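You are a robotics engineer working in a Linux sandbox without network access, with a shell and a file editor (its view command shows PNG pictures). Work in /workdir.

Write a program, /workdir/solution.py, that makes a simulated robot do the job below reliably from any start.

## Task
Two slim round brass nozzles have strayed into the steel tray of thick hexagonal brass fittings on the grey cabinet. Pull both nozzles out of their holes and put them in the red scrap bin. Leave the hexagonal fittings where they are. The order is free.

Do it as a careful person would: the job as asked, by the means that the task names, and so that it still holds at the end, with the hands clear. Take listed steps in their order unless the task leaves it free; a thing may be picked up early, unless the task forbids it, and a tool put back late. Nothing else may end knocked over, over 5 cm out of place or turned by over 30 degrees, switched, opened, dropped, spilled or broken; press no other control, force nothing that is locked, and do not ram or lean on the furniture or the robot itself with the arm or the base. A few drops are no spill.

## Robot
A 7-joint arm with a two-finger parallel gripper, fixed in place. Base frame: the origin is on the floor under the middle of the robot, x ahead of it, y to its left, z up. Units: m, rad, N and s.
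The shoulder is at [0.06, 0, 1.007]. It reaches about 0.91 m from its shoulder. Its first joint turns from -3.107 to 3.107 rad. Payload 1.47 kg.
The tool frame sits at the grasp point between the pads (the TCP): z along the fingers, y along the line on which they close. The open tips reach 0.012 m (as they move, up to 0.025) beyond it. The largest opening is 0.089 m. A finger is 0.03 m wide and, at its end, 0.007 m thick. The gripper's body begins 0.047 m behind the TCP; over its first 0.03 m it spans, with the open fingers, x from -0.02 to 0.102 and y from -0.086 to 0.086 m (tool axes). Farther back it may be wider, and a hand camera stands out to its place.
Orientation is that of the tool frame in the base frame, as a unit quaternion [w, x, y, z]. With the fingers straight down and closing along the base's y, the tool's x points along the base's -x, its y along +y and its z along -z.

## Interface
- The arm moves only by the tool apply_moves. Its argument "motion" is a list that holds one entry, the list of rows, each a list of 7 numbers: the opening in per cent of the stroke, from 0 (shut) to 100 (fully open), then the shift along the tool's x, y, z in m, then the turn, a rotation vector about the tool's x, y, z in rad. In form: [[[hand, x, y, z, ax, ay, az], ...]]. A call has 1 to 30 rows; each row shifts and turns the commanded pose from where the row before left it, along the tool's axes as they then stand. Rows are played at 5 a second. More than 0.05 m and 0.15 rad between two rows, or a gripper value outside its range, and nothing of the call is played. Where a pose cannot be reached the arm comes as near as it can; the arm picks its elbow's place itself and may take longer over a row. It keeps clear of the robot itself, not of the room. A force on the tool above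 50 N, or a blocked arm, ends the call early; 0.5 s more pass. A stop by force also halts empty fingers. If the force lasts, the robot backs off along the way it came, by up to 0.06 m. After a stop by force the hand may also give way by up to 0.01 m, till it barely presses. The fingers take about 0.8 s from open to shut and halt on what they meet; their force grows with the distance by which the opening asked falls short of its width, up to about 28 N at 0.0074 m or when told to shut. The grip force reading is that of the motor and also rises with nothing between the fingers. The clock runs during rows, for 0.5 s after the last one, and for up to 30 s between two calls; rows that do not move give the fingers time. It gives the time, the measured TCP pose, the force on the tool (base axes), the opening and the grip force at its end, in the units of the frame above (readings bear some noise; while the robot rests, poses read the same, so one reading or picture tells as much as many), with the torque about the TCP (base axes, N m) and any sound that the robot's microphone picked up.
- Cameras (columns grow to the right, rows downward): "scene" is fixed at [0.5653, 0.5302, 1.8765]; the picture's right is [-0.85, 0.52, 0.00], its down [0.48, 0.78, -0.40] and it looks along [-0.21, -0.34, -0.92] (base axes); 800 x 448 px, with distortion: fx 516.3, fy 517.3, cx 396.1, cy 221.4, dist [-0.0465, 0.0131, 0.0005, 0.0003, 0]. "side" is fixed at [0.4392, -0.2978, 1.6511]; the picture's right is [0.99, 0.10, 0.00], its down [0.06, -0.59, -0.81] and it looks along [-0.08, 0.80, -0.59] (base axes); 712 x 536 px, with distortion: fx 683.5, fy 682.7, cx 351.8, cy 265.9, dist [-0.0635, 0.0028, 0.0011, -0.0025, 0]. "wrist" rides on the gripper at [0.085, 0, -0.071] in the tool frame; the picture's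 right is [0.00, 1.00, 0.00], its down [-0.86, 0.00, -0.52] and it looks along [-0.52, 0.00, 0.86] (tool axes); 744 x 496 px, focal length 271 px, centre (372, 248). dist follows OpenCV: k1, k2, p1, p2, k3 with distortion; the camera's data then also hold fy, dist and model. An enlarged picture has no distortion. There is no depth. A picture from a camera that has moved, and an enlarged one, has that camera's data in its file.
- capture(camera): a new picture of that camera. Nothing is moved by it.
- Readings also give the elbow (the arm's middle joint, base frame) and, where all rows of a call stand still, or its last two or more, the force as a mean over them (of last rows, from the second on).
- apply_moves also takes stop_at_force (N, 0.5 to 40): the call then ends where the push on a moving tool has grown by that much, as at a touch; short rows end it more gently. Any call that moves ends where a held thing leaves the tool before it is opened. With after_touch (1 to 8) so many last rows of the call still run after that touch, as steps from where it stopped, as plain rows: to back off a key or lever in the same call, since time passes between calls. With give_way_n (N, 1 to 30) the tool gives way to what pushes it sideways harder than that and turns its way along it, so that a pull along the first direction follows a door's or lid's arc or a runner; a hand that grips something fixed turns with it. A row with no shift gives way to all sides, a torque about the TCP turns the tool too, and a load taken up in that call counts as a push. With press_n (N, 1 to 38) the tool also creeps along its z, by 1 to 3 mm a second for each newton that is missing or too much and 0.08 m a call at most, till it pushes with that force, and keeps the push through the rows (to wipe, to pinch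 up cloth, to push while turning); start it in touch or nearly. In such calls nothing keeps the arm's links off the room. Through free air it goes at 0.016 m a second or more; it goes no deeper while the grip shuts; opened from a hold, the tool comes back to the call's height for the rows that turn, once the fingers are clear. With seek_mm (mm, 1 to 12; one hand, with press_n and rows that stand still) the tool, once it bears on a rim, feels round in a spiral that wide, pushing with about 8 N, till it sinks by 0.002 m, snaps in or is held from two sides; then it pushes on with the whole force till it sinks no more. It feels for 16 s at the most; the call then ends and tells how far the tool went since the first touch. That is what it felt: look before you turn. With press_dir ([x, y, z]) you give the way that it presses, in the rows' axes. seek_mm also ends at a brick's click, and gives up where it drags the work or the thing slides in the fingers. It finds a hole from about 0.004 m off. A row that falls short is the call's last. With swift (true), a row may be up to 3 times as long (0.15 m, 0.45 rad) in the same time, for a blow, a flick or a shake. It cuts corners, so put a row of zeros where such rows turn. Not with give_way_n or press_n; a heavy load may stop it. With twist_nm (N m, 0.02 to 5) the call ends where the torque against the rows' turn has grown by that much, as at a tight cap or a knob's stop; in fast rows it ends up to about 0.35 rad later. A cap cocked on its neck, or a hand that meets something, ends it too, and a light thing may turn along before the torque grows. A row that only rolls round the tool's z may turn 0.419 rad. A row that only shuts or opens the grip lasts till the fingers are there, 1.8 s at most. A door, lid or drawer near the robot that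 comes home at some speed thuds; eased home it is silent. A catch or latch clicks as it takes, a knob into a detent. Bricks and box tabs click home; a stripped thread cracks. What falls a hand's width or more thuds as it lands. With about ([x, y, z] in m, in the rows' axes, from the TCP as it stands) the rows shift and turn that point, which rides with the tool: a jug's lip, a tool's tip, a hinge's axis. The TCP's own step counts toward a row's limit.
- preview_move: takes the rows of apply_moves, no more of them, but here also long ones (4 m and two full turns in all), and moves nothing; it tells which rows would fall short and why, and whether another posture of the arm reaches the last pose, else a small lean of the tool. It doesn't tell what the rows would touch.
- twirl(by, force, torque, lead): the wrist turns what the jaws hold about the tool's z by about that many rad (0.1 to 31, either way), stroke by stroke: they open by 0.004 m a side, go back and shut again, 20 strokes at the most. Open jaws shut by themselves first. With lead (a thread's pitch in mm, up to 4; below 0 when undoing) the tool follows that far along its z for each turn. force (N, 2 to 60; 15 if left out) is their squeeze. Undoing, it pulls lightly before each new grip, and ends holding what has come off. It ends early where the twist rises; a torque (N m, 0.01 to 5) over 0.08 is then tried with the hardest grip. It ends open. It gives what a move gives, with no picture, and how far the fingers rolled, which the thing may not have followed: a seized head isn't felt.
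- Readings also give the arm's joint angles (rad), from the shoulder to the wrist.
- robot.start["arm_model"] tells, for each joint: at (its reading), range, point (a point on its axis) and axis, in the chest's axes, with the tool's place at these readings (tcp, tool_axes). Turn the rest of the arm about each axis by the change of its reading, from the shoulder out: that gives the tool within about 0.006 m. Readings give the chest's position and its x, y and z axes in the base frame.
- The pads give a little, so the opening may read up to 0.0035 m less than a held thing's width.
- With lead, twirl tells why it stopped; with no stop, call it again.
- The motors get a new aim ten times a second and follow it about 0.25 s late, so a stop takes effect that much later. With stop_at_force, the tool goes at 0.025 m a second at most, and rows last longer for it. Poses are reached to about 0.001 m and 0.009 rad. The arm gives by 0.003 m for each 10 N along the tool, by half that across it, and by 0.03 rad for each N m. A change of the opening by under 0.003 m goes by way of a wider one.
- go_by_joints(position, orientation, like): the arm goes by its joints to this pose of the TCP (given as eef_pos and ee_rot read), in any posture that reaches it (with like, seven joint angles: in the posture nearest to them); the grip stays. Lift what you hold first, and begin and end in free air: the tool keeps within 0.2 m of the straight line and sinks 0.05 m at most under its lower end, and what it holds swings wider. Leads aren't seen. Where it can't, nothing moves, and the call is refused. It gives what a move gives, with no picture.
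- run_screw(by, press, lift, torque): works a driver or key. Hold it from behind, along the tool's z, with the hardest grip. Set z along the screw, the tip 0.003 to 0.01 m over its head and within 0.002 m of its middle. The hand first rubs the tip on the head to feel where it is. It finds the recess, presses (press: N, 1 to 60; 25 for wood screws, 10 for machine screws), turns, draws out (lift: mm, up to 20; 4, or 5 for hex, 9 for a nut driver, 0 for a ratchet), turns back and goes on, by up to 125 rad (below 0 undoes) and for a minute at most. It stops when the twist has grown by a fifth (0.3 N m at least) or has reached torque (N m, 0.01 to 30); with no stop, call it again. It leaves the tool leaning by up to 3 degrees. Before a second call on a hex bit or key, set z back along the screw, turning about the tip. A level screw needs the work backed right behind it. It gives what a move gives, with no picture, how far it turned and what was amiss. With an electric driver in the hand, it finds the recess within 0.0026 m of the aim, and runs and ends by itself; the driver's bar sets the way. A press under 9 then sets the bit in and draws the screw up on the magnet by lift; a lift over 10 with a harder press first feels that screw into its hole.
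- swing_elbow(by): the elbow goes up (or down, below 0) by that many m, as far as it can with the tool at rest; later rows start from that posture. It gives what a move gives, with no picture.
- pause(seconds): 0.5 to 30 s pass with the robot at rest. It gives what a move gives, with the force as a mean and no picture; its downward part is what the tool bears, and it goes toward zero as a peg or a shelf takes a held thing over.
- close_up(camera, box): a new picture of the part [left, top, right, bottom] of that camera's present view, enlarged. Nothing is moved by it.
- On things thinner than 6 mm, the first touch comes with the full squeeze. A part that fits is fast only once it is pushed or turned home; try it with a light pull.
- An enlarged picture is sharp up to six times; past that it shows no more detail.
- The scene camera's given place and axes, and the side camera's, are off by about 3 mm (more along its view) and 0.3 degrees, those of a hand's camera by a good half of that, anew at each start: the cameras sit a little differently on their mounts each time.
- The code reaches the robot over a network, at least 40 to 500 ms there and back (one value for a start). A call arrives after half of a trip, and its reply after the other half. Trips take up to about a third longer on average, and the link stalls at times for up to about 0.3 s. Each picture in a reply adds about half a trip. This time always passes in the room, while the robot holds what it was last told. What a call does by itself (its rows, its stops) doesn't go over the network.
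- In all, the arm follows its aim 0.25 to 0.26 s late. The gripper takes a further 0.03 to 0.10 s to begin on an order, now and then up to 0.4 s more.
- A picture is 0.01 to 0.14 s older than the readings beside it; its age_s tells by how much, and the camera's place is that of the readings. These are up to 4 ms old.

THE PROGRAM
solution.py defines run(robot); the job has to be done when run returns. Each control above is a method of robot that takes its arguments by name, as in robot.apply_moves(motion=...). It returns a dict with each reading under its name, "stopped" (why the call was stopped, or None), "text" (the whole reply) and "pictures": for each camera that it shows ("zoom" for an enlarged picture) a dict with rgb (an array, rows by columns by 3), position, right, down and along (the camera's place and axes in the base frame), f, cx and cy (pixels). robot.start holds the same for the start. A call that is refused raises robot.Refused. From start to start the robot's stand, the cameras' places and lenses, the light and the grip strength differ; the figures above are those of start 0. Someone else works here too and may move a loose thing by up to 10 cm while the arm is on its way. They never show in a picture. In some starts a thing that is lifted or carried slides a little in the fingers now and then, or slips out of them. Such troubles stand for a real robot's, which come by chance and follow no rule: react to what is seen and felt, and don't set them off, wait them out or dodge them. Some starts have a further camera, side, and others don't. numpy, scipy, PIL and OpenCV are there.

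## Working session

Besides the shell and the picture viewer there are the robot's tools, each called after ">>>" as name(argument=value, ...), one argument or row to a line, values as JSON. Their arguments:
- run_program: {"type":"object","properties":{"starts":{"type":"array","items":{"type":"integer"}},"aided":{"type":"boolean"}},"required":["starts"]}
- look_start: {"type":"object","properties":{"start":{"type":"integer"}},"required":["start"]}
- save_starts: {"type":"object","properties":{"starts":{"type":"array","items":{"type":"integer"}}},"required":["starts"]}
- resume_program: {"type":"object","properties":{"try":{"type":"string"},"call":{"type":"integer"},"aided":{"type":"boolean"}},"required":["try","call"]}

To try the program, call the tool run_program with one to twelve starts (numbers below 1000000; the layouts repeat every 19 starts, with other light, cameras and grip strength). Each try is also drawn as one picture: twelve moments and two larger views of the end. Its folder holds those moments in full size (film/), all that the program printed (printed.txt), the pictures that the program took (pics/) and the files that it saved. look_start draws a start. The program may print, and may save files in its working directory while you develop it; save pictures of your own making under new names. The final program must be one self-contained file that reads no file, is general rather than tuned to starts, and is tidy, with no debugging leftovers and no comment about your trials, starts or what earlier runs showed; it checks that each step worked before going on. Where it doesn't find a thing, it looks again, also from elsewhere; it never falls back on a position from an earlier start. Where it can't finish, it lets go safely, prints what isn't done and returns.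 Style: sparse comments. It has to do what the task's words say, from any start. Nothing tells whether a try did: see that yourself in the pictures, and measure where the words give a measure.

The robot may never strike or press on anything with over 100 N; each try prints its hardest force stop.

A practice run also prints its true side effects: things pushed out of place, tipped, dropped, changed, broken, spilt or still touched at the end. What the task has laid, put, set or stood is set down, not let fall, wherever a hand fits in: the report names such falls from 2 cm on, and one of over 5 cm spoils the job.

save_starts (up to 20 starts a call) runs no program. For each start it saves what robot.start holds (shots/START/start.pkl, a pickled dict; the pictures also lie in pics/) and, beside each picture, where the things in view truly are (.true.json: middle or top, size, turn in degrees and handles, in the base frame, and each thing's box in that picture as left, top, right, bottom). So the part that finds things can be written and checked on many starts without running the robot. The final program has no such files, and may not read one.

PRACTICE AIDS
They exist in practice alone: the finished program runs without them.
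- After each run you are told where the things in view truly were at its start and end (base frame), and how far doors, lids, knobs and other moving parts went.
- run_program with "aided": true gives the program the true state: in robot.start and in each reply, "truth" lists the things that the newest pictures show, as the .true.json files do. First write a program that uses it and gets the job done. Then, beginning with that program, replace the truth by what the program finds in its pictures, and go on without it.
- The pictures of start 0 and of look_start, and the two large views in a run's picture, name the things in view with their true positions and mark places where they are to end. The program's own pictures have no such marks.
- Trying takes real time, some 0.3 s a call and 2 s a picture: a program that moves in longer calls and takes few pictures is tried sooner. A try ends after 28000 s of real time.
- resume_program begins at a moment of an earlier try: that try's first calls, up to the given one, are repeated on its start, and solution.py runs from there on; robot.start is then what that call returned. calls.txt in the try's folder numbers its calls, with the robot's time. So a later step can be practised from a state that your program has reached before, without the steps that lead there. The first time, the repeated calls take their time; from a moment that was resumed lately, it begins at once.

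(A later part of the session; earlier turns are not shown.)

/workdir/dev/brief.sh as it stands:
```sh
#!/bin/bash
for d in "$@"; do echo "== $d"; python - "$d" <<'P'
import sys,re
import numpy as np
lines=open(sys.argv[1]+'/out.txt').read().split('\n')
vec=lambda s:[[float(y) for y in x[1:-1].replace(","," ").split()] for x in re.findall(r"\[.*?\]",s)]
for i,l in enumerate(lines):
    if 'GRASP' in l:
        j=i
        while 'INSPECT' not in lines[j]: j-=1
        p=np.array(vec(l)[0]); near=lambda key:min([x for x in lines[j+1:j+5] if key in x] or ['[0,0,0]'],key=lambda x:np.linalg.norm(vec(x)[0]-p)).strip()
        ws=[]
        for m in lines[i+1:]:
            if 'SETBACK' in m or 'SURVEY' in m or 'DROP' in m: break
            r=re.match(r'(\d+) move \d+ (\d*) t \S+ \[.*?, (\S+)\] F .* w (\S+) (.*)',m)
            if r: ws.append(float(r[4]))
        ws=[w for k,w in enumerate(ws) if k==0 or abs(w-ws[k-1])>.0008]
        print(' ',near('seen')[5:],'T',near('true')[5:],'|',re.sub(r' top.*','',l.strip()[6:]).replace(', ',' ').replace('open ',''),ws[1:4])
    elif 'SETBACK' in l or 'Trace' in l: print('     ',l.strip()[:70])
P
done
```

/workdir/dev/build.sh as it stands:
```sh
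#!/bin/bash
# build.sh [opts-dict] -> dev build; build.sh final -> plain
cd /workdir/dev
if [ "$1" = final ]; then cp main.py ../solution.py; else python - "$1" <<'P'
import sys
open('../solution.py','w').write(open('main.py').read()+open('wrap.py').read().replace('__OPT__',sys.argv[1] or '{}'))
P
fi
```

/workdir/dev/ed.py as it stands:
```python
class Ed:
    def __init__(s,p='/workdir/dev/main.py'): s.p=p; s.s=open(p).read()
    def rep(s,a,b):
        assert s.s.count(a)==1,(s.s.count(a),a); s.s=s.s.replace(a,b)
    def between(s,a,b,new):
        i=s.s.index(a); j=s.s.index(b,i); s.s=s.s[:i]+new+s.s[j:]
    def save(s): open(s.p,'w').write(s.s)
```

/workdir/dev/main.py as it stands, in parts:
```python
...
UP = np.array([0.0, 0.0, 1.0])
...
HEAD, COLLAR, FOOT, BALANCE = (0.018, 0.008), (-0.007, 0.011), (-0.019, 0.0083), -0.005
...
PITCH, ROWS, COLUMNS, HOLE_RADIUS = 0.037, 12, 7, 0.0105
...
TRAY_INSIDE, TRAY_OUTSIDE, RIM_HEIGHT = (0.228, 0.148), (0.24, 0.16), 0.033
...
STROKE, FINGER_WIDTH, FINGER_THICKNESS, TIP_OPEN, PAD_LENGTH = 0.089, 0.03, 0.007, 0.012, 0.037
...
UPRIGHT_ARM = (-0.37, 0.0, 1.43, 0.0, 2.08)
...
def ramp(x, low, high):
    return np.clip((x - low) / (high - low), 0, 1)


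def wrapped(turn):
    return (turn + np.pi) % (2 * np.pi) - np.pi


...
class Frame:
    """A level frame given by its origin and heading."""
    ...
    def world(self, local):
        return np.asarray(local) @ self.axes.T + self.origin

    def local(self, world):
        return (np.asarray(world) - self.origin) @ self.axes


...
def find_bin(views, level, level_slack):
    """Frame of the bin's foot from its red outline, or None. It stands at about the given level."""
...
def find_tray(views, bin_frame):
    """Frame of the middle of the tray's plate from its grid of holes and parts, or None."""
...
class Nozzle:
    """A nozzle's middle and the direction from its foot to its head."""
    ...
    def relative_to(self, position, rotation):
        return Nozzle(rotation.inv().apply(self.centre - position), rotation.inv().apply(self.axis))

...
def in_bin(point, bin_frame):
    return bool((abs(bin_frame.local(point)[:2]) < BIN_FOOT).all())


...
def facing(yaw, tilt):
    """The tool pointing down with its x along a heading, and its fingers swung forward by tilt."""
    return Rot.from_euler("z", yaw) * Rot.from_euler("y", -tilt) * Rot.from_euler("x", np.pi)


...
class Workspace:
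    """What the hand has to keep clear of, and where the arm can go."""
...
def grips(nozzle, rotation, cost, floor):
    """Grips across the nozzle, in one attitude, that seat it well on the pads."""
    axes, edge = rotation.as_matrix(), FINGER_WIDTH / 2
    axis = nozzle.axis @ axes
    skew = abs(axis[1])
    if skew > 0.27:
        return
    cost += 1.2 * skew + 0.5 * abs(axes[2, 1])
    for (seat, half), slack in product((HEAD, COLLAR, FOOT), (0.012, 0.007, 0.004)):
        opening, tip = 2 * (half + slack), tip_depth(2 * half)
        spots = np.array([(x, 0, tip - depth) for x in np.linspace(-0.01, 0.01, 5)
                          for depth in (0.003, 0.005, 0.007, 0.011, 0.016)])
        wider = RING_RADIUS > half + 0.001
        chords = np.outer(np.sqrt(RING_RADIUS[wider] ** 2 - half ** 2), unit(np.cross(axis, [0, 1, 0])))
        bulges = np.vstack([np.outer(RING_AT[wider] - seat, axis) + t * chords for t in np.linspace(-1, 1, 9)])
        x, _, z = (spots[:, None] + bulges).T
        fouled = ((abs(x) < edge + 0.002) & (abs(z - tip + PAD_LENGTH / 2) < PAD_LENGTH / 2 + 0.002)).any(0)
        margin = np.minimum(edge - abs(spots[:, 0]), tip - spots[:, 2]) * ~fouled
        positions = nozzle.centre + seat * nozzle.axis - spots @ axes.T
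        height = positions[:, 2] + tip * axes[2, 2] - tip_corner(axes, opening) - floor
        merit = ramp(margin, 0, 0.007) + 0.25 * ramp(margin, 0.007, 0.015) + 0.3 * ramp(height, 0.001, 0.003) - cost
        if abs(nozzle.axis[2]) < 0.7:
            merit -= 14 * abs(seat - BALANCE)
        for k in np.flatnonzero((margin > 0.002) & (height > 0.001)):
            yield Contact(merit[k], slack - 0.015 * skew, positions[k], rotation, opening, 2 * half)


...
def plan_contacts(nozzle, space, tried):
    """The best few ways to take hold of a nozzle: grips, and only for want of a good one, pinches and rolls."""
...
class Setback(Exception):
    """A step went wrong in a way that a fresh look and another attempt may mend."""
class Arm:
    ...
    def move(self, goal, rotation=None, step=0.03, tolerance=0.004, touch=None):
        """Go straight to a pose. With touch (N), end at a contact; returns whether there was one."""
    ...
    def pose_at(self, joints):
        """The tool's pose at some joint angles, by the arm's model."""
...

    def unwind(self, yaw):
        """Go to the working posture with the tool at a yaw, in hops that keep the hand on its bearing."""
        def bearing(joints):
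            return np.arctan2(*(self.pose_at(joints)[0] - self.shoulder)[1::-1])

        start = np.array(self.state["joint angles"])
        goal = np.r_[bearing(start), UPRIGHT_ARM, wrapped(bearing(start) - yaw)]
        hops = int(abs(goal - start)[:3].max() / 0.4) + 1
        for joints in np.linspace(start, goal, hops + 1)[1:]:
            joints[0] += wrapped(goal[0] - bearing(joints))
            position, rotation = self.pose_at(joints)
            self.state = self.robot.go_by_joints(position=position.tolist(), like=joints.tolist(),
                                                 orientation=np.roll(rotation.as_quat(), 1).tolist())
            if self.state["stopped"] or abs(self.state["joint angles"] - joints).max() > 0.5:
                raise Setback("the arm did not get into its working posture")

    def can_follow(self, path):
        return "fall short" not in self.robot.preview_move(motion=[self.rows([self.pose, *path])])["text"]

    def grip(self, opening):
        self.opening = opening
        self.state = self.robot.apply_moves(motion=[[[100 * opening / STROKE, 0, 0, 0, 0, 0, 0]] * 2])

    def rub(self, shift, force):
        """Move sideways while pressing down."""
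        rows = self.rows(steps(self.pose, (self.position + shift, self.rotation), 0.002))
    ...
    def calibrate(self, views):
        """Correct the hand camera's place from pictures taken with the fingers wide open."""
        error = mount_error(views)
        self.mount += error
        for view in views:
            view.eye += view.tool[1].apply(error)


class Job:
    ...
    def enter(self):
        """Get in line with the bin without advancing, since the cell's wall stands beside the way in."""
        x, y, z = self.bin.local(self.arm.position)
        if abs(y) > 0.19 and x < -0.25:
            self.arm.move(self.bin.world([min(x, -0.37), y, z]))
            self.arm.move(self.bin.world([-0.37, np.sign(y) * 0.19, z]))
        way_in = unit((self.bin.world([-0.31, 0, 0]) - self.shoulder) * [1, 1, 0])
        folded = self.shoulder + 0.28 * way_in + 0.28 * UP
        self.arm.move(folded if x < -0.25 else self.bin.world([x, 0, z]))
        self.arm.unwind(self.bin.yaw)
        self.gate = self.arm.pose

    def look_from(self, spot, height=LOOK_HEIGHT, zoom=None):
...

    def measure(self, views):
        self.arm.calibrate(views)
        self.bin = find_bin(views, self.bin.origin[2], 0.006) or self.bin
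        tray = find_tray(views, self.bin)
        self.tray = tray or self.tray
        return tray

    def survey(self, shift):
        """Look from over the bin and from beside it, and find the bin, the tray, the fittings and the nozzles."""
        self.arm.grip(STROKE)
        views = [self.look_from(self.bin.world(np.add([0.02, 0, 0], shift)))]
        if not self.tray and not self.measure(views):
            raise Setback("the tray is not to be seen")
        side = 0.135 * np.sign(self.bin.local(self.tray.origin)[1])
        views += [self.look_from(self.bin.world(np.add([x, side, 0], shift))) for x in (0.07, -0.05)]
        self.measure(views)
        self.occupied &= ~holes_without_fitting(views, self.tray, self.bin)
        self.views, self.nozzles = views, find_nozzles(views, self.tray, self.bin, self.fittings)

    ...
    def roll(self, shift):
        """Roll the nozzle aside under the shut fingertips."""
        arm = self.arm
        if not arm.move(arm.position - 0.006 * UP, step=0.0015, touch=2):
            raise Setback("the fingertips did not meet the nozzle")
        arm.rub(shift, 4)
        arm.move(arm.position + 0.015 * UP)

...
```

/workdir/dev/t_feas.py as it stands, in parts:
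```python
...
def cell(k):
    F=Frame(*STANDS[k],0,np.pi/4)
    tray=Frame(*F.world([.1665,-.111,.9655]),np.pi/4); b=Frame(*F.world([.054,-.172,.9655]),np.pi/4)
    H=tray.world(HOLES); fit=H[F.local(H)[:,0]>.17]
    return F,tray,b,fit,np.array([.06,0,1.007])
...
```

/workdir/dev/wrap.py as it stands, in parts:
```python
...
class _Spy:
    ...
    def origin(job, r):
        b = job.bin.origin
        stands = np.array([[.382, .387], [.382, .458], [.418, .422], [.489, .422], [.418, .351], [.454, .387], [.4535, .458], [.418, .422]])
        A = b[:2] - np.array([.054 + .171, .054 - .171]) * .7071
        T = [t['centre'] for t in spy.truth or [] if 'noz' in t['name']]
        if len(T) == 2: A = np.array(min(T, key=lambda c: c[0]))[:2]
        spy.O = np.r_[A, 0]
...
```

```bash
cd /workdir; grep -A4 "SURVEY" runs/024_start80/out.txt | grep -v "(survey\|^--\|move\|SETB" | head -30; grep -B4 -A1 "arm met" runs/024_start80/out.txt | head -40 | cut -c1-200
```

```text
   SURVEY bin [0.0526, -0.1726, 0.9646] 45.0 tray [0.1671, -0.1096, 0.9646] 45.0 occ 42
     seen [0.0007, 0.0006, 0.9792] [-0.03, 0.02, 1.0] 0.86
     seen [0.1109, -0.0006, 0.9784] [-0.04, -0.08, 1.0] 0.75
     true [0.111, -0.0007, 0.979] 0
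     true [0.0, 0.0, 0.979] 0
   SURVEY bin [0.0524, -0.1726, 0.9646] 44.9 tray [0.1672, -0.1099, 0.9646] 44.9 occ 42
     seen [0.0006, 0.0005, 0.9787] [-0.02, 0.03, 1.0] 0.87
     true [0.3154, -0.0764, 0.011] 97
     true [0.0, 0.0, 0.979] 0
   SURVEY bin [0.0527, -0.1728, 0.9645] 44.9 tray [0.1658, -0.1101, 0.9645] 44.9 occ 42
     seen [0.082, -0.1721, 0.993] [0.02, -0.05, 1.0] 0.75
     true [0.3154, -0.0764, 0.011] 97
     true [0.0813, -0.1718, 0.995] 0
   SURVEY bin [0.0538, -0.173, 0.9639] 44.9 tray [0.1667, -0.1103, 0.9639] 44.9 occ 42
     seen [0.0816, -0.1715, 0.9929] [-0.04, -0.04, 1.0] 0.88
     true [0.3154, -0.0764, 0.011] 97
     true [0.0813, -0.1718, 0.995] 0
   SURVEY bin [0.0517, -0.173, 0.9647] 44.7 tray [0.1297, -0.1104, 0.9647] 44.8 occ 35
     seen [0.3668, -0.1979, 0.9768] [-0.09, -0.99, 0.12] 0.74
     seen [0.0817, -0.1719, 0.9932] [0.02, -0.04, 1.0] 0.71
     true [0.3154, -0.0764, 0.011] 97
     true [0.0813, -0.1718, 0.995] 0
   SURVEY bin [0.0527, -0.1727, 0.9644] 44.8 tray [0.1659, -0.1101, 0.9644] 44.9 occ 35
     seen [0.0822, -0.1719, 0.9928] [0.02, -0.04, 1.0] 0.74
     seen [0.182, -0.0723, 0.9776] [0.01, 0.01, 1.0] 0.65
     true [0.3154, -0.0764, 0.011] 97
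     true [0.0813, -0.1718, 0.995] 0
   SURVEY bin [0.0524, -0.1728, 0.9645] 44.8 tray [0.166, -0.1103, 0.9645] 44.8 occ 35
     seen [0.082, -0.1717, 0.9929] [0.02, -0.05, 1.0] 0.74
     seen [0.1818, -0.0722, 0.9776] [0.0, -0.01, 1.0] 0.65
   (choose_contact 22.1s)
250 move 4  t 505.9 [0.1727, -0.0617, 1.1646] F [-0.3, -0.3, 0.7] w 0.0002  
251 move 5  t 507.7 [0.1624, -0.0694, 1.1498] F [0.3, -0.4, 0.8] w 0.0002 stopped in row 3: the arm was blocked (forearm on something outside); the commanded pose i 
      q [-1.529, -0.545, 1.911, 1.323, 0.62, 1.119, 0.119] elbow [-0.3526, 0.0431, 1.2484]
   SETBACK the arm met something
252 move 1  t 508.5 [0.1723, -0.0622, 1.1643] F [-0.1, 0.4, 0.2] w 0.0002  
--
   (choose_contact 14.3s)
263 move 1  t 541.2 [0.1718, -0.0694, 1.1648] F [-0.1, 0.1, 0.0] w 0.0  
264 move 5  t 542.3 [0.1702, -0.0687, 1.1392] F [0.1, -0.2, 0.0] w 0.0 stopped in row 3: the arm was blocked (forearm on something outside); the commanded pose i 
      q [-1.585, -0.569, 1.981, 1.279, 0.562, 1.122, -0.318] elbow [-0.3412, 0.0405, 1.2446]
   SETBACK the arm met something
265 move 1  t 543.2 [0.172, -0.0687, 1.1647] F [0.3, -0.1, 0.7] w 0.0  
--
   (choose_contact 17.2s)
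276 move 7  t 580.9 [0.1677, -0.0477, 1.1656] F [0.6, 0.4, 0.0] w 0.0  
277 move 5  t 582.9 [0.1584, -0.0652, 1.1284] F [-0.8, -0.3, 0.1] w 0.0 stopped in row 4: the arm was blocked (forearm on something outside); the commanded pose i 
      q [-1.559, -0.518, 2.051, 1.326, 0.37, 1.101, -0.997] elbow [-0.3483, 0.0389, 1.2517]
   SETBACK the arm met something
278 move 2  t 584.6 [0.1667, -0.0471, 1.1637] F [0.4, -0.6, 0.0] w 0.0  
--
   GRASP 0.82 [0.1799, -0.0114, 0.9922] x [0.94, -0.26, 0.2] z [0.21, -0.0, -0.98] open 0.064 0.052 PINCH [-0.028  0.002  0.007] top [0.1799, -0.0114, 1.1643]
   (choose_contact 11.7s)
291 move 3  t 617.9 [0.2009, -0.0248, 1.1629] F [-1.2, 0.3, -0.3] w 0.0638 stopped in row 2: the arm was blocked; the commanded pose is now the measured one 
      q [-1.733, -0.592, 2.166, 1.1, 0.6, 1.141, -0.182] elbow [-0.3226, 0.0284, 1.2342]
   SETBACK the arm met something
292 move 2  t 619.2 [0.2006, -0.0254, 1.1615] F [0.0, -0.7, 0.9] w 0.0887  
--
   (choose_contact 14.4s)
302 move 12  t 655.2 [0.177, -0.0623, 1.1645] F [0.1, 0.7, -1.5] w 0.0234  
303 move 4  t 657.5 [0.1737, -0.0712, 1.0941] F [-0.7, 0.6, -0.5] w 0.0234 stopped in row 4: the arm was blocked (forearm on something outside); the commanded pose i 
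      q [-1.822, -0.564, 2.382, 1.176, 0.171, 1.18, -1.566] elbow [-0.32, 0.0183, 1.2327]
   SETBACK the arm met something
304 move 3  t 658.6 [0.1767, -0.0633, 1.1649] F [-0.8, -0.5, -0.2] w 0.0234  
--
   GRASP -0.53 [0.175, -0.0612, 1.0061] x [0.89, 0.29, 0.36] z [0.46, -0.44, -0.77] open 0.0 0.0 ROLL [-0.048  0.004  0.   ] top [0.175, -0.0612, 1.1649]
   (choose_contact 20.6s)
315 move 5  t 696.0 [0.1734, -0.0634, 1.1656] F [-0.6, -0.1, 0.3] w 0.0 stopped in row 5: the arm was blocked (forearm on something outside); the commanded pose i 
      q [-1.607, -0.487, 2.218, 1.255, -0.019, 1.042, -0.176] elbow [-0.3487, 0.0381, 1.2501]
   SETBACK the arm met something
```

```bash
cd /workdir/dev; python - <<'P'
from ed import Ed
e=Ed()
e.between('''    def unwind(''','''    def can_follow(''','''    def unwind(self, yaw):
        """Bring the elbow in line with the hand and the tool to a yaw, in short hops that keep the hand in place."""
        def bearing(position):
            return np.arctan2(*(position - self.shoulder)[1::-1])

        start, place = np.array(self.state["joint angles"]), self.position
        goal = np.r_[bearing(place), UPRIGHT_ARM, wrapped(bearing(place) - yaw)]
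        hops = int(abs(goal - start)[[0, 2]].max() / 0.4) + 1
        for joints in np.linspace(start, goal, hops + 1)[1:]:
            position, rotation = self.pose_at(joints)
            turn, x = wrapped(goal[0] - bearing(position)), rotation.apply([1, 0, 0])
            orientation = np.roll(facing(np.arctan2(x[1], x[0]) + turn, 0).as_quat(), 1)
            joints[0] += turn
            with suppress(self.robot.Refused):
                self.state = self.robot.go_by_joints(position=place.tolist(), orientation=orientation.tolist(),
                                                     like=joints.tolist())
            if self.state["stopped"]:
                break
        if self.state["stopped"] or self.wound():
            raise Setback("the arm did not get into its working posture")

    def wound(self):
        return abs(self.state["joint angles"][2]) > 0.6

''')
e.rep('''        self.arm.move(folded if x < -0.25 else self.bin.world([x, 0, z]))
        self.arm.unwind(self.bin.yaw)
        self.gate = self.arm.pose
''','''        self.arm.move(folded if x < -0.25 else self.bin.world([x, 0, z]))
        self.arm.unwind(self.bin.yaw)
        self.gate = folded, facing(self.bin.yaw, 0)
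''')
e.rep('''        self.arm.grip(STROKE)
        views = [self.look''','''        self.arm.grip(STROKE)
        if self.arm.wound():
            self.arm.move(*self.gate)
            self.arm.unwind(self.bin.yaw)
        views = [self.look''')
e.between('''    def measure(self, views):''','''    def survey(''','''    def measure(self, views):
        self.arm.calibrate(views)
        self.bin = find_bin(views, self.bin.origin[2], 0.006) or self.bin
        tray = find_tray(views, self.bin)
        if tray and self.nozzles:
            shift = tray.local(self.tray.origin)[:2]
            rows = np.round(shift / PITCH) * PITCH
            if abs(shift - rows).max() < 0.006:
                tray = Frame(*tray.world([*rows, 0]), tray.yaw)
            else:
                self.occupied[:] = True
        self.tray = tray or self.tray
        return tray

''')
e.rep('''        if abs(nozzle.axis[2]) < 0.7:
            merit -= 14 * abs(seat - BALANCE)
''','''        merit -= (14 + 26 * abs(nozzle.axis[2])) * abs(seat - BALANCE)
''')
e.save()
P
cat t_nat.py; cat t_feas.py | head -30
```

```text
from t_feas import *
rng=np.random.default_rng(int(sys.argv[1])); M=[]
for i in range(int(sys.argv[2])):
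    k=i%4; F,tray,b,fit,sh=cell(k); space=Workspace(tray,b,fit,[],sh)
    o=np.array([.111*(i//4%2),0])
    while True:
        a=rng.uniform(0,2*np.pi); r=rng.uniform(.01,.055); h=a+rng.normal()*.8+np.pi*(rng.random()<.3)
        ok=False
        for rr in np.arange(r,0,-.001):
            n=Nozzle(F.world([*(o+rr*np.array([np.cos(a),np.sin(a)])),.9765]),F.axes@[np.cos(h),np.sin(h),-.12])
            if clearance(n,space)>0: ok=True;break
        if ok: break
    t=time.time(); G=plan_contacts(n,space,[]); M.append(G[0].merit if G else -9)
    if M[-1]<1: print(k,F.local(n.centre)[:2],(n.axis@F.axes)[:2],'%.1fs'%(time.time()-t),*([round(G[0].merit,2),G[0].width,"" if G[0].stroke is None else ("ROLL",G[0].stroke@F.axes,G[0].rotation.apply(UP)@F.axes),round(G[0].opening,3),'top',F.local(G[0].path[-1][0])[:2]] if G else ['NONE']),flush=True)
M=np.array(M); print('none',(M==-9).mean(),'<1',(M<1).mean(),'<1.5',(M<1.5).mean())
import sys,time
from main import *
np.set_printoptions(suppress=True,linewidth=200,precision=3)
STANDS=[(.382,.387),(.418,.422),(.489,.422),(.382,.458)]
def cell(k):
    F=Frame(*STANDS[k],0,np.pi/4)
    tray=Frame(*F.world([.1665,-.111,.9655]),np.pi/4); b=Frame(*F.world([.054,-.172,.9655]),np.pi/4)
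    H=tray.world(HOLES); fit=H[F.local(H)[:,0]>.17]
    return F,tray,b,fit,np.array([.06,0,1.007])
def clearance(n,space):
    return space.gap(np.vstack(n.solids(0)[::2])).min()
def sample(rng,F,space,near):
    while True:
        a=rng.uniform(0,2*np.pi)
        n=Nozzle(F.world([rng.uniform(-.06,.175),rng.uniform(-.10,.04),.9765]),[np.cos(a),np.sin(a),-.12])
        c=clearance(n,space)
        if c>0 and (c<.002 if near else True): return n
if __name__=='__main__':
    rng=np.random.default_rng(int(sys.argv[1])); near=int(sys.argv[2]); M=[]
    for i in range(int(sys.argv[3])):
        k=rng.integers(4); F,tray,b,fit,sh=cell(k); space=Workspace(tray,b,fit,[],sh)
        n=sample(rng,F,space,near); t=time.time(); G=plan_contacts(n,space,[])
        M.append(G[0].merit if G else -9)
        print(k,F.local(n.centre)[:2],(n.axis@F.axes)[:2],'%.1fs'%(time.time()-t),*([round(G[0].merit,2),G[0].width,"" if G[0].stroke is None else ("ROLL",G[0].stroke@F.axes,G[0].rotation.apply(UP)@F.axes),round(G[0].opening,3),'top',F.local(G[0].path[-1][0])[:2]] if G else ['NONE']),flush=True)
    M=np.array(M); print('none',(M==-9).mean(),'<1',(M<1).mean(),'<1.5',(M<1.5).mean())
```

```bash
cd /workdir/dev; python - <<'P'
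from ed import Ed
e=Ed()
e.rep("if tray and self.nozzles:","if tray and self.views:")
e.rep('''        if nozzle:
            nozzles.append(nozzle)
''','''        if nozzle and (in_bin(nozzle.centre, bin_frame) or (abs(tray.local(nozzle.centre)[:2]) < TRAY_INSIDE).all()):
            nozzles.append(nozzle)
''')
e.save()
P
cat > t_up.py <<'P'
from t_feas import *
for k in range(4):
    F,tray,b,fit,sh=cell(k)
    N=[Nozzle(F.world([u,0,.979]),UP) for u in (0,.111)]
    for n in N:
        space=Workspace(tray,b,fit,[o for o in N if o is not n],sh)
        t=time.time(); G=plan_contacts(n,space,[])
        for g in G[:2]:
            h=n.relative_to(g.position,g.rotation)
            print(k,F.local(n.centre)[0].round(2),'%.0fs'%(time.time()-t),round(g.merit,2),'w%.3f o%.3f'%(g.width,g.opening),F.local(g.position),'x',(g.rotation.apply([1,0,0])@F.axes).round(2),'z',(g.rotation.apply(UP)@F.axes).round(2),'seat',h.centre-.007*h.axis)
P
python t_up.py
```

```text
0 0.0 4s 2.0 w0.022 o0.046 [-0.007 -0.007  0.992] x [0.71 0.71 0.  ] z [ 0.  0. -1.] seat [0.01 0.   0.02]
0 0.0 4s 1.98 w0.022 o0.046 [-0.003 -0.004  0.992] x [0.5  0.87 0.  ] z [ 0.  0. -1.] seat [0.005 0.    0.02 ]
0 0.11 3s 2.0 w0.022 o0.046 [ 0.104 -0.007  0.992] x [0.71 0.71 0.  ] z [ 0.  0. -1.] seat [0.01 0.   0.02]
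0 0.11 3s 1.98 w0.022 o0.046 [ 0.109 -0.004  0.992] x [0.5  0.87 0.  ] z [ 0.  0. -1.] seat [0.005 0.    0.02 ]
1 0.0 4s 2.0 w0.022 o0.046 [-0.007 -0.007  0.992] x [0.71 0.71 0.  ] z [ 0.  0. -1.] seat [0.01 0.   0.02]
1 0.0 4s 1.98 w0.022 o0.046 [-0.003 -0.004  0.992] x [0.5  0.87 0.  ] z [ 0.  0. -1.] seat [0.005 0.    0.02 ]
1 0.11 3s 1.94 w0.016 o0.030 [0.104 0.    1.009] x [ 0.86 -0.    0.52] z [ 0.52 -0.   -0.86] seat [-0.013 -0.     0.035]
1 0.11 3s 1.92 w0.016 o0.030 [0.109 0.    1.006] x [ 0.98 -0.    0.21] z [ 0.21 -0.   -0.98] seat [-0.005 -0.     0.033]
2 0.0 3s 2.0 w0.022 o0.046 [-0.007 -0.007  0.992] x [0.71 0.71 0.  ] z [ 0.  0. -1.] seat [0.01 0.   0.02]
2 0.0 3s 1.98 w0.022 o0.046 [-0.003 -0.004  0.992] x [0.5  0.87 0.  ] z [ 0.  0. -1.] seat [0.005 0.    0.02 ]
2 0.11 1s 1.94 w0.016 o0.030 [0.104 0.    1.009] x [ 0.86 -0.    0.52] z [ 0.52 -0.   -0.86] seat [-0.013  0.     0.035]
2 0.11 1s 1.92 w0.016 o0.040 [ 0.1   -0.002  1.006] x [0.84 0.17 0.52] z [ 0.51  0.1  -0.85] seat [-0.008  0.     0.035]
3 0.0 4s 2.0 w0.022 o0.046 [-0.007 -0.007  0.992] x [0.71 0.71 0.  ] z [ 0.  0. -1.] seat [0.01 0.   0.02]
3 0.0 4s 1.98 w0.022 o0.046 [-0.003 -0.004  0.992] x [0.5  0.87 0.  ] z [ 0.  0. -1.] seat [0.005 0.    0.02 ]
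3 0.11 4s 1.94 w0.016 o0.030 [ 0.104 -0.     1.009] x [ 0.86 -0.    0.52] z [ 0.52 -0.   -0.86] seat [-0.013 -0.     0.035]
3 0.11 4s 1.92 w0.016 o0.030 [ 0.109 -0.     1.006] x [ 0.98 -0.    0.21] z [ 0.21 -0.   -0.98] seat [-0.005 -0.     0.033]
```

```bash
cd /workdir/dev; python - <<'P'
from ed import Ed
e=Ed()
e.rep('''for x in np.linspace(-0.01, 0.01, 5)
                          for depth in (0.003, 0.005, 0.007, 0.011, 0.016)])''','''for x in (-0.01, -0.0075, -0.004, 0, 0.004, 0.0075, 0.01)
                          for depth in (0.0015, 0.003, 0.005, 0.007, 0.011, 0.016)])''')
e.rep("margin = np.minimum(edge - abs(spots[:, 0]), tip - spots[:, 2]) * ~fouled","margin = np.minimum(edge - abs(spots[:, 0]), tip - spots[:, 2] + 0.004 * abs(axis[2])) * ~fouled")
e.save()
P
python t_up.py; ./build.sh
```

```text
0 0.0 5s 2.49 w0.022 o0.046 [-0.002 -0.003  0.994] x [0.5  0.87 0.  ] z [ 0.  0. -1.] seat [ 0.004 -0.     0.022]
0 0.0 5s 2.49 w0.022 o0.046 [-0.004 -0.006  0.994] x [0.5  0.87 0.  ] z [ 0.  0. -1.] seat [0.008 0.    0.022]
0 0.11 4s 2.49 w0.022 o0.046 [ 0.109 -0.003  0.994] x [0.5  0.87 0.  ] z [ 0.  0. -1.] seat [ 0.004 -0.     0.022]
0 0.11 4s 2.49 w0.022 o0.046 [ 0.107 -0.006  0.994] x [0.5  0.87 0.  ] z [ 0.  0. -1.] seat [0.008 0.    0.022]
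1 0.0 4s 2.49 w0.022 o0.046 [-0.002 -0.003  0.994] x [0.5  0.87 0.  ] z [ 0.  0. -1.] seat [ 0.004 -0.     0.022]
1 0.0 4s 2.49 w0.022 o0.046 [-0.004 -0.006  0.994] x [0.5  0.87 0.  ] z [ 0.  0. -1.] seat [0.008 0.    0.022]
1 0.11 2s 2.37 w0.022 o0.036 [ 0.113 -0.     0.994] x [0.99 0.   0.1 ] z [ 0.1  -0.   -0.99] seat [-0.004 -0.     0.022]
1 0.11 2s 2.34 w0.022 o0.036 [0.114 0.    0.995] x [ 0.98 -0.    0.21] z [ 0.21 -0.   -0.98] seat [-0.008  0.     0.022]
2 0.0 4s 2.49 w0.022 o0.046 [-0.002 -0.003  0.994] x [0.5  0.87 0.  ] z [ 0.  0. -1.] seat [ 0.004 -0.     0.022]
2 0.0 4s 2.49 w0.022 o0.046 [-0.004 -0.006  0.994] x [0.5  0.87 0.  ] z [ 0.  0. -1.] seat [0.008 0.    0.022]
2 0.11 2s 2.25 w0.022 o0.036 [ 0.112 -0.     0.997] x [ 0.93 -0.    0.36] z [ 0.36 -0.   -0.93] seat [-0.01   0.     0.023]
2 0.11 2s 2.12 w0.022 o0.036 [ 0.11  -0.     0.997] x [ 0.93 -0.    0.36] z [ 0.36 -0.   -0.93] seat [-0.007 -0.     0.023]
3 0.0 5s 2.49 w0.022 o0.046 [-0.002 -0.003  0.994] x [0.5  0.87 0.  ] z [ 0.  0. -1.] seat [ 0.004 -0.     0.022]
3 0.0 5s 2.49 w0.022 o0.046 [-0.004 -0.006  0.994] x [0.5  0.87 0.  ] z [ 0.  0. -1.] seat [0.008 0.    0.022]
3 0.11 3s 2.34 w0.022 o0.036 [0.114 0.    0.995] x [ 0.98 -0.    0.21] z [ 0.21 -0.   -0.98] seat [-0.008  0.     0.022]
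3 0.11 3s 2.3 w0.022 o0.036 [ 0.109 -0.     0.994] x [0.99 0.   0.1 ] z [ 0.1  -0.   -0.99] seat [ 0.    -0.     0.022]
```

```bash
cd /workdir/dev; python - <<'P'
from ed import Ed
e=Ed()
e.rep("0.4 * ramp(gap, 0.004, 0.009)","0.3 * ramp(gap, 0.004, 0.0075)")
e.save()
P
python t_up.py | awk 'NR%2==1'; ./build.sh
```

```text
0 0.0 4s 2.44 w0.022 o0.036 [0.005 0.    0.995] x [0.99 0.   0.1 ] z [ 0.1  -0.   -0.99] seat [-0.007  0.     0.022]
0 0.11 4s 2.44 w0.022 o0.036 [0.116 0.    0.995] x [0.99 0.   0.1 ] z [ 0.1  -0.   -0.99] seat [-0.007  0.     0.022]
1 0.0 4s 2.44 w0.022 o0.036 [0.005 0.    0.995] x [0.99 0.   0.1 ] z [ 0.1  -0.   -0.99] seat [-0.007  0.     0.022]
1 0.11 3s 2.38 w0.022 o0.036 [ 0.113 -0.     0.994] x [0.99 0.   0.1 ] z [ 0.1  -0.   -0.99] seat [-0.004 -0.     0.022]
2 0.0 3s 2.44 w0.022 o0.036 [0.005 0.    0.995] x [0.99 0.   0.1 ] z [ 0.1  -0.   -0.99] seat [-0.007  0.     0.022]
2 0.11 2s 2.27 w0.022 o0.036 [ 0.112 -0.     0.997] x [ 0.93 -0.    0.36] z [ 0.36 -0.   -0.93] seat [-0.01   0.     0.023]
3 0.0 4s 2.44 w0.022 o0.036 [0.005 0.    0.995] x [0.99 0.   0.1 ] z [ 0.1  -0.   -0.99] seat [-0.007  0.     0.022]
3 0.11 3s 2.36 w0.022 o0.036 [0.114 0.    0.995] x [ 0.98 -0.    0.21] z [ 0.21 -0.   -0.98] seat [-0.008  0.     0.022]
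```

>>> run_program(
  starts=[142,80,52,101,13,5,24],
  aided=true,
)

```text
start 142: the program ran to its end; ended at 167 s after 69 calls; force stops 0; side effects: none; picture: runs/025_start142/film.png
truly, at the start (base frame, m): brass nozzle middle [0.496, 0.501, 0.979], turned -135.0 degrees; scrap bin middle [0.578, 0.338, 1.028], turned -45.0 degrees; brass nozzle middle [0.418, 0.422, 0.979], turned -135.0 degrees
truly, at the end (base frame, m): brass nozzle middle [0.604, 0.352, 0.981], turned 142.0 degrees; scrap bin middle [0.578, 0.338, 1.028], turned -45.0 degrees; brass nozzle middle [0.567, 0.33, 0.981], turned -41.0 degrees
Both nozzles are in the scrap bin.

start 80: the program ran to its end; ended at 143 s after 72 calls; force stops 0; side effects: none; picture: runs/025_start80/film.png
truly, at the start (base frame, m): brass nozzle middle [0.461, 0.465, 0.979], turned -135.0 degrees; scrap bin middle [0.543, 0.303, 1.028], turned -45.0 degrees; brass nozzle middle [0.382, 0.387, 0.979], turned -135.0 degrees; brass fitting middle [0.513, 0.517, 0.979], turned 98.0 degrees; brass fitting middle [0.538, 0.492, 0.979], turned -22.0 degrees; brass fitting middle [0.565, 0.466, 0.979], turned 47.0 degrees; brass fitting middle [0.538, 0.544, 0.979], turned 164.0 degrees
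truly, at the end (base frame, m): brass nozzle middle [0.511, 0.271, 0.981], turned 86.0 degrees; scrap bin middle [0.543, 0.303, 1.028], turned -45.0 degrees; brass nozzle middle [0.568, 0.328, 0.995], turned -133.0 degrees
Both nozzles are in the scrap bin.

start 52: the program ran to its end; ended at 167 s after 75 calls; force stops 0; side effects: none; picture: runs/025_start52/film.png
truly, at the start (base frame, m): brass nozzle middle [0.461, 0.536, 0.979], turned -135.0 degrees; scrap bin middle [0.543, 0.373, 1.028], turned -45.0 degrees; brass nozzle middle [0.382, 0.458, 0.979], turned -135.0 degrees
truly, at the end (base frame, m): brass nozzle middle [0.59, 0.42, 0.995], turned -138.0 degrees; scrap bin middle [0.543, 0.373, 1.028], turned -45.0 degrees; brass nozzle middle [0.545, 0.368, 0.981], turned 115.0 degrees
Both nozzles are in the scrap bin.

start 101: the program ran to its end; ended at 237 s after 116 calls; force stops 0; side effects: none; picture: runs/025_start101/film.png
truly, at the start (base frame, m): brass nozzle middle [0.567, 0.501, 0.979], turned -135.0 degrees; scrap bin middle [0.649, 0.338, 1.028], turned -45.0 degrees; brass nozzle middle [0.489, 0.422, 0.979], turned -135.0 degrees
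truly, at the end (base frame, m): brass nozzle middle [0.638, 0.327, 0.995], turned 180.0 degrees; scrap bin middle [0.649, 0.338, 1.028], turned -45.0 degrees; brass nozzle middle [0.676, 0.355, 0.981], turned 124.0 degrees
Setback: the nozzle slipped out of the fingers
Setback: the nozzle slipped out of the fingers
Both nozzles are in the scrap bin.

start 13: the program ran to its end; ended at 143 s after 70 calls; force stops 0; side effects: none; picture: runs/025_start13/film.png
truly, at the start (base frame, m): brass nozzle middle [0.567, 0.501, 0.979], turned -135.0 degrees; scrap bin middle [0.649, 0.338, 1.028], turned -45.0 degrees; brass nozzle middle [0.489, 0.422, 0.979], turned -135.0 degrees
truly, at the end (base frame, m): brass nozzle middle [0.684, 0.372, 0.995], turned -135.0 degrees; scrap bin middle [0.649, 0.338, 1.028], turned -45.0 degrees; brass nozzle middle [0.652, 0.33, 0.981], turned 130.0 degrees
Both nozzles are in the scrap bin.

start 5: the program ran to its end; ended at 299 s after 151 calls; force stops 0; side effects: none; picture: runs/025_start5/film.png
truly, at the start (base frame, m): brass nozzle middle [0.496, 0.501, 0.979], turned -135.0 degrees; scrap bin middle [0.578, 0.338, 1.028], turned -45.0 degrees; brass nozzle middle [0.418, 0.422, 0.979], turned -135.0 degrees
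truly, at the end (base frame, m): brass nozzle middle [0.578, 0.343, 0.981], turned -19.0 degrees; scrap bin middle [0.578, 0.338, 1.028], turned -45.0 degrees; brass nozzle middle [0.457, 0.338, 0.977], turned -71.0 degrees; brass fitting middle [0.548, 0.552, 0.979], turned 98.0 degrees; brass fitting middle [0.574, 0.527, 0.979], turned -22.0 degrees; brass fitting middle [0.6, 0.501, 0.979], turned 47.0 degrees; finished parts tray middle [0.613, 0.462, 0.965], turned -135.0 degrees; brass fitting middle [0.626, 0.475, 0.979], turned -78.0 degrees; brass fitting middle [0.574, 0.579, 0.979], turned 164.0 degrees; brass fitting middle [0.6, 0.553, 0.979], turned 32.0 degrees; brass fitting middle [0.626, 0.527, 0.979], turned 112.0 degrees; brass fitting middle [0.652, 0.449, 0.979], turned 105.0 degrees; brass fitting middle [0.652, 0.501, 0.979], turned -18.0 degrees; brass fitting middle [0.6, 0.605, 0.979], turned 93.0 degrees; brass fitting middle [0.626, 0.579, 0.979], turned -5.0 degrees; brass fitting middle [0.678, 0.475, 0.979], turned -136.0 degrees
Setback: the nozzle slipped out of the fingers
Setback: there is no clear place to set the nozzle down
Setback: there is no clear place to set the nozzle down
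Setback: there is no clear place to set the nozzle down
Setback: there is no clear place to set the nozzle down
Setback: there is no clear place to set the nozzle down
Setback: there is no clear place to set the nozzle down
Setback: there is no clear place to set the nozzle down
Setback: there is no clear place to set the nozzle down
Setback: there is no clear place to set the nozzle down
Setback: there is no clear place to set the nozzle down
Setback: there is no clear place to set the nozzle down
Setback: there is no clear place to set the nozzle down
Setback: there is no clear place to set the nozzle down
Setback: there is no clear place to set the nozzle down
Setback: there is no clear place to set the nozzle down
Setback: there is no clear place to set the nozzle down
Setback: there is no clear place to set the nozzle down
The arm could not be brought clear: the nozzle slipped out of the fingers
Not done: 1 of 2 nozzles were last seen in the scrap bin.

start 24: the program ran to its end; ended at 890 s after 279 calls; force stops 0; side effects: none; picture: runs/025_start24/film.png
truly, at the start (base frame, m): brass nozzle middle [0.496, 0.501, 0.979], turned -135.0 degrees; scrap bin middle [0.578, 0.338, 1.028], turned -45.0 degrees; brass nozzle middle [0.418, 0.422, 0.979], turned -135.0 degrees
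truly, at the end (base frame, m): brass nozzle middle [0.575, 0.339, 0.981], turned -6.0 degrees; scrap bin middle [0.578, 0.338, 1.028], turned -45.0 degrees; brass nozzle middle [0.444, 0.334, 0.979], turned 150.0 degrees
Setback: the nozzle slipped out of the fingers
Setback: there is no clear way to the nozzle
Setback: there is no clear way to the nozzle
Setback: there is no clear way to the nozzle
Setback: there is no clear way to the nozzle
Setback: there is no clear way to the nozzle
Setback: there is no clear way to the nozzle
Setback: there is no clear way to the nozzle
Setback: there is no clear way to the nozzle
Setback: there is no clear way to the nozzle
Setback: there is no clear way to the nozzle
Setback: there is no clear way to the nozzle
Setback: there is no clear way to the nozzle
Setback: there is no clear way to the nozzle
Setback: there is no clear way to the nozzle
Setback: there is no clear way to the nozzle
Setback: there is no clear way to the nozzle
Setback: there is no clear way to the nozzle
Not done: 1 of 2 nozzles were last seen in the scrap bin.
```

```bash
cd /workdir; python dev/slips.py -a runs/025*; dev/brief.sh runs/025_start{101,5,24} | uniq | cut -c1-230; grep -A4 "SURVEY" runs/025_start24/out.txt | grep -v "(survey\|^--\|move\|SETB" | sed -n 6,16p;  grep -n "GRASP" -A14 runs/025_start5/out.txt | cut -c1-200 | tail -50
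```

```text
025_start101
     z0.993 t0.00 [22.2, 21.6, 0.1] LOST v0.00 z1.16
     z0.999 t0.36 [22.3] down 1.013
     z0.997 t0.36 [22.3, 15.7, 0.0] LOST v-0.00 z1.16
     z1.026 t0.34 [15.4] down 1.032
025_start13
     z0.993 t0.00 [22.3] down 1.0123
     z0.996 t0.36 [22.5] down 1.0121
025_start142
     z0.994 t0.10 [22.3] down 1.0131
     z0.993 t0.10 [22.3] down 1.0093
025_start24
     z0.994 t0.00 [22.6, 0.0] LOST v-0.17 z1.16
     z0.994 t0.10 [22.6] down 1.0114
025_start5
     z0.994 t0.10 [22.5, 0.0] LOST v0.00 z1.02
     z0.993 t0.10 [22.2, 17.1, 15.4] down 1.0329
     z0.999 t0.52 [21.8, 0.0] LOST v0.00 z1.06
025_start52
     z0.994 t0.00 [22.5] down 1.0129
     z0.995 t0.21 [22.3] down 1.0127
025_start80
     z0.995 t0.21 [22.3] down 1.0127
     z0.993 t0.00 [22.2] down 1.0115
== runs/025_start101
  [-0.0001, 0.0004, 0.9782] [0.0, 0.0, 1.0] 0.87 T [0.0, 0.0, 0.979] 0 | 2.44 [0.0074 0.0004 0.9931] x [1.0 0.0 0.0] z [0.0 0.0 -1.0] 0.036 0.022  [0.0222, 0.0001]
      SETBACK the nozzle slipped out of the fingers
  [-0.0236, -0.0014, 0.9767] [-0.93, 0.1, -0.36] 0.87 T [-0.0233, -0.0007, 0.976] 111 | 2.61 [-0.0166 -0.0029 0.9987] x [0.93 -0.1 0.36] z [0.36 0.0 -0.93] 0.036 0.022  [0.0223, 0.0342, 0.0889]
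  [0.1101, 0.0003, 0.9785] [0.0, 0.0, 1.0] 0.81 T [0.111, 0.0007, 0.979] 0 | 2.21 [0.111 0.0003 0.997] x [0.93 0.0 0.36] z [0.36 0.0 -0.93] 0.036 0.022  [0.0223, 0.0157, 0.0]
      SETBACK the nozzle slipped out of the fingers
  [0.1068, 0.0175, 0.9882] [0.0, 0.0, 1.0] 0.79 T [0.1068, 0.0177, 0.991] 0 | 1.62 [0.1025 0.0132 1.0257] x [0.62 0.62 0.48] z [0.34 0.34 -0.88] 0.03 0.016  [0.0154, 0.0271, 0.0886]
== runs/025_start5
  [0.0004, 0.0005, 0.9782] [0.0, 0.0, 1.0] 0.88 T [0.0, 0.0, 0.979] 0 | 2.46 [0.0056 0.0005 0.9938] x [0.99 -0.0 0.1] z [0.1 -0.0 -0.99] 0.036 0.022  [0.0225, 0.0]
      SETBACK the nozzle slipped out of the fingers
  [0.1111, 0.0003, 0.9781] [0.0, 0.0, 1.0] 0.78 T [0.111, 0.0007, 0.979] 0 | 2.37 [0.1128 0.0003 0.9933] x [0.99 0.0 0.1] z [0.1 0.0 -0.99] 0.036 0.022  [0.0222, 0.0171, 0.0154]
  [0.0306, 0.0229, 0.9754] [0.99, -0.08, -0.06] 0.83 T [0.0297, 0.0226, 0.977] 97 | 0.67 [0.0277 0.013 0.9927] x [0.08 1.0 0.01] z [0.1 0.0 -0.99] 0.064 0.0516 PINCH [-0.023 -0.033  0.007] [0.0516, 0.0642, 0.0889]
  [0.0081, -0.001, 0.973] [0.99, -0.13, -0.04] 0.82 T [0.0078, -0.0021, 0.974] 91 | 2.07 [-0.0024 -0.0016 0.9985] x [0.85 -0.16 0.51] z [0.52 0.0 -0.86] 0.036 0.022  [0.0218]
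      SETBACK there is no clear place to set the nozzle down
      SETBACK the nozzle slipped out of the fingers
== runs/025_start24
  [0.0018, 0.0004, 0.979] [0.0, 0.0, 1.0] 0.83 T [0.0, 0.0, 0.979] 0 | 2.44 [0.0093 0.0004 0.994] x [1.0 -0.0 0.0] z [0.0 0.0 -1.0] 0.036 0.022  [0.0226, 0.0]
      SETBACK the nozzle slipped out of the fingers
  [0.1123, -0.0001, 0.979] [0.0, 0.0, 1.0] 0.81 T [0.111, 0.0007, 0.979] 0 | 2.32 [0.114 -0.0001 0.9943] x [0.99 0.01 0.1] z [0.1 0.0 -0.99] 0.036 0.022  [0.0226, 0.0357, 0.0886]
  [-0.0414, -0.0881, 0.9864] [0.72, 0.1, -0.68] 0.89 T [-0.0438, -0.0877, 0.989] 133 | -0.58 [-0.0392 -0.0751 1.0224] x [0.02 -0.99 0.12] z [0.1 -0.12 -0.99] 0.0 0.0 ROLL [-0.002  0.013  0.   ] [0.0884]
      SETBACK there is no clear way to the nozzle
   SURVEY bin [0.0535, -0.1722, 0.966] 44.9 tray [0.1687, -0.11, 0.966] 45.3 occ 42
     seen [-0.0413, -0.0879, 0.9866] [0.72, 0.1, -0.69] 0.9
     seen [0.1123, -0.0002, 0.9791] [0.01, 0.01, 1.0] 0.81
     true [0.111, 0.0007, 0.979] 0
     true [-0.0438, -0.0877, 0.989] 133
   SURVEY bin [0.0536, -0.1727, 0.9659] 45.1 tray [0.1685, -0.1096, 0.9659] 45.3 occ 42
     seen [0.0531, -0.1696, 0.9797] [-1.0, 0.06, -0.07] 0.91
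     seen [-0.0408, -0.0881, 0.9867] [0.71, 0.11, -0.7] 0.89
     true [0.0523, -0.1697, 0.981] 97
     true [-0.0438, -0.0877, 0.989] 133
   SURVEY bin [0.0537, -0.1726, 0.9661] 45.1 tray [0.1688, -0.1098, 0.9661] 45.5 occ 42
42-26 move 1  t 65.5 [0.0037, 0.0011, 1.0461] F [-0.5, -0.5, 0.6] w 0.0  
43-27 move 4  t 67.3 [0.0054, -0.0006, 1.1633] F [-0.3, -0.1, 0.3] w 0.0  
--
68:   GRASP 2.37 [0.1128, 0.0003, 0.9933] x [0.99, 0.0, 0.1] z [0.1, 0.0, -0.99] open 0.036 0.022  top [0.1128, 0.0003, 1.1647]
69-   (choose_contact 4.2s)
70-39 move 1  t 107.1 [0.1128, -0.0006, 1.1643] F [0.2, -0.2, 0.0] w 0.0363  
71-40 move 5  t 109.7 [0.1156, 0.0016, 1.0425] F [-1.0, 0.3, 0.0] w 0.0363  
72-41 move 1  t 111.4 [0.112, 0.0011, 1.0433] F [0.1, 0.5, 0.4] w 0.0363  
73-42 close_up 10 q [0.689, 0.674, 0.323] elbow [-0.3307, -0.0496, 1.2032]
74-43 move 6 5 t 113.8 [0.1124, -0.0011, 1.0188] F [-0.8, -0.6, 0.3] w 0.0363  
75-44 move 1 5 t 114.9 [0.112, 0.0004, 1.0186] F [0.1, 0.3, 0.0] w 0.0363  
76-45 move 9 4 t 117.5 [0.1133, 0.0001, 0.992] F [-0.4, 0.3, 0.0] w 0.0363  
77-46 move 1 4 t 118.5 [0.113, 0.0011, 0.9948] F [0.0, -0.2, 0.1] w 0.0363  
78-47 move 1 4 t 119.5 [0.1124, -0.0001, 0.9926] F [-0.5, 0.0, -0.2] w 0.0363  
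79-48 move 2  t 121.0 [0.1125, -0.0002, 0.9932] F [0.4, 0.6, 0.4] w 0.0222  
80-49 move 6 10 t 123.0 [0.113, 0.0011, 1.0191] F [0.6, -0.6, 0.2] w 0.0171  
81-50 move 1  t 124.7 [0.1125, -0.0005, 1.0424] F [0.7, -0.2, -0.4] w 0.0154  
82-51 move 5  t 126.7 [0.1128, -0.0011, 1.1645] F [-0.2, -0.5, 0.2] w 0.0154  
--
119:   GRASP 0.67 [0.0277, 0.013, 0.9927] x [0.08, 1.0, 0.01] z [0.1, 0.0, -0.99] open 0.064 0.0516 PINCH [-0.023 -0.033  0.007] top [0.0277, 0.013, 1.1653]
120-   (choose_contact 7.0s)
121-75 move 12  t 176.3 [0.0268, 0.0142, 1.1658] F [0.1, -0.6, 0.1] w 0.0637  
122-76 move 5  t 178.9 [0.0288, 0.0123, 1.042] F [-1.4, 0.0, 0.5] w 0.0637  
123-77 close_up 17 q [0.419, 0.321, 0.572] elbow [-0.4188, -0.066, 1.2739]
124-78 move 5 5 t 181.1 [0.0274, 0.0136, 1.0194] F [-0.2, 0.0, 0.1] w 0.0637  
125-79 move 1 5 t 182.2 [0.0277, 0.0123, 1.0177] F [0.1, 0.5, 1.2] w 0.0637  
126-80 move 9 4 t 184.7 [0.0281, 0.0131, 0.9914] F [0.0, 0.7, -0.2] w 0.0637  
127-81 move 1 4 t 185.9 [0.0286, 0.0129, 0.9926] F [-0.9, -0.1, 0.7] w 0.0637  
128-82 move 2  t 187.4 [0.0286, 0.0129, 0.993] F [-0.6, -0.5, 0.2] w 0.0516  
129-83 move 2 8 t 188.7 [0.0292, 0.0129, 0.9998] F [-0.3, -0.3, -1.6] w 0.0516  
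130-84 move 9 6 t 191.2 [0.004, -0.0195, 1.0007] F [-0.6, 0.4, -0.7] w 0.0516  
131-85 move 4 2 t 192.8 [0.0038, -0.0197, 0.9936] F [-0.5, 0.7, -1.1] w 0.0516  
132-86 move 2  t 194.2 [0.0038, -0.0197, 0.9936] F [-0.7, -0.3, 0.3] w 0.0642  
133-87 move 5 8 t 196.8 [0.0032, -0.019, 1.017] F [-0.2, 0.1, -0.7] w 0.0642  
--
161:   GRASP 2.07 [-0.0024, -0.0016, 0.9985] x [0.85, -0.16, 0.51] z [0.52, 0.0, -0.86] open 0.036 0.022  top [-0.0024, -0.0016, 1.1652]
162-   (choose_contact 2.6s)
163-103 move 2  t 226.7 [-0.0023, -0.0054, 1.164] F [0.2, 0.9, -0.7] w 0.036  
164-104 move 4  t 228.2 [-0.0016, 0.0021, 1.0465] F [0.9, 0.0, 0.5] w 0.036  
165-105 move 1  t 229.2 [-0.0025, -0.0021, 1.0489] F [0.0, 0.1, -0.2] w 0.036  
166-106 close_up 23 q [0.323, -0.138, 0.534] elbow [-0.5341, -0.022, 1.3033]
167-107 move 6 5 t 231.7 [-0.0025, -0.0031, 1.0245] F [0.3, -1.1, -0.2] w 0.036  
168-108 move 1 5 t 232.6 [-0.0028, -0.0021, 1.0236] F [0.0, 0.0, -0.2] w 0.036  
169-109 move 9 4 t 235.2 [-0.003, -0.0017, 0.9987] F [-0.6, -0.3, -0.7] w 0.036  
170-110 move 2  t 236.8 [-0.0029, -0.0016, 0.999] F [-0.4, 0.9, 1.1] w 0.0218  
171-111 move 5 10 t 238.6 [-0.0021, -0.0008, 1.024] F [-0.3, -0.9, -0.1] w 0.0218  
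172-112 move 1  t 239.8 [-0.0048, -0.0027, 1.0483] F [-0.1, -0.1, -1.4] w 0.0218  
173-113 move 4  t 241.4 [0.0014, 0.0017, 1.1611] F [-0.4, 0.7, -0.1] w 0.0218  
174-114 move 1  t 242.4 [-0.0028, -0.0029, 1.1662] F [0.4, 0.0, -1.4] w 0.0218  
175-115 move 6  t 244.3 [0.0549, -0.1764, 1.1661] F [-0.4, -0.7, -1.3] w 0.0218  
```

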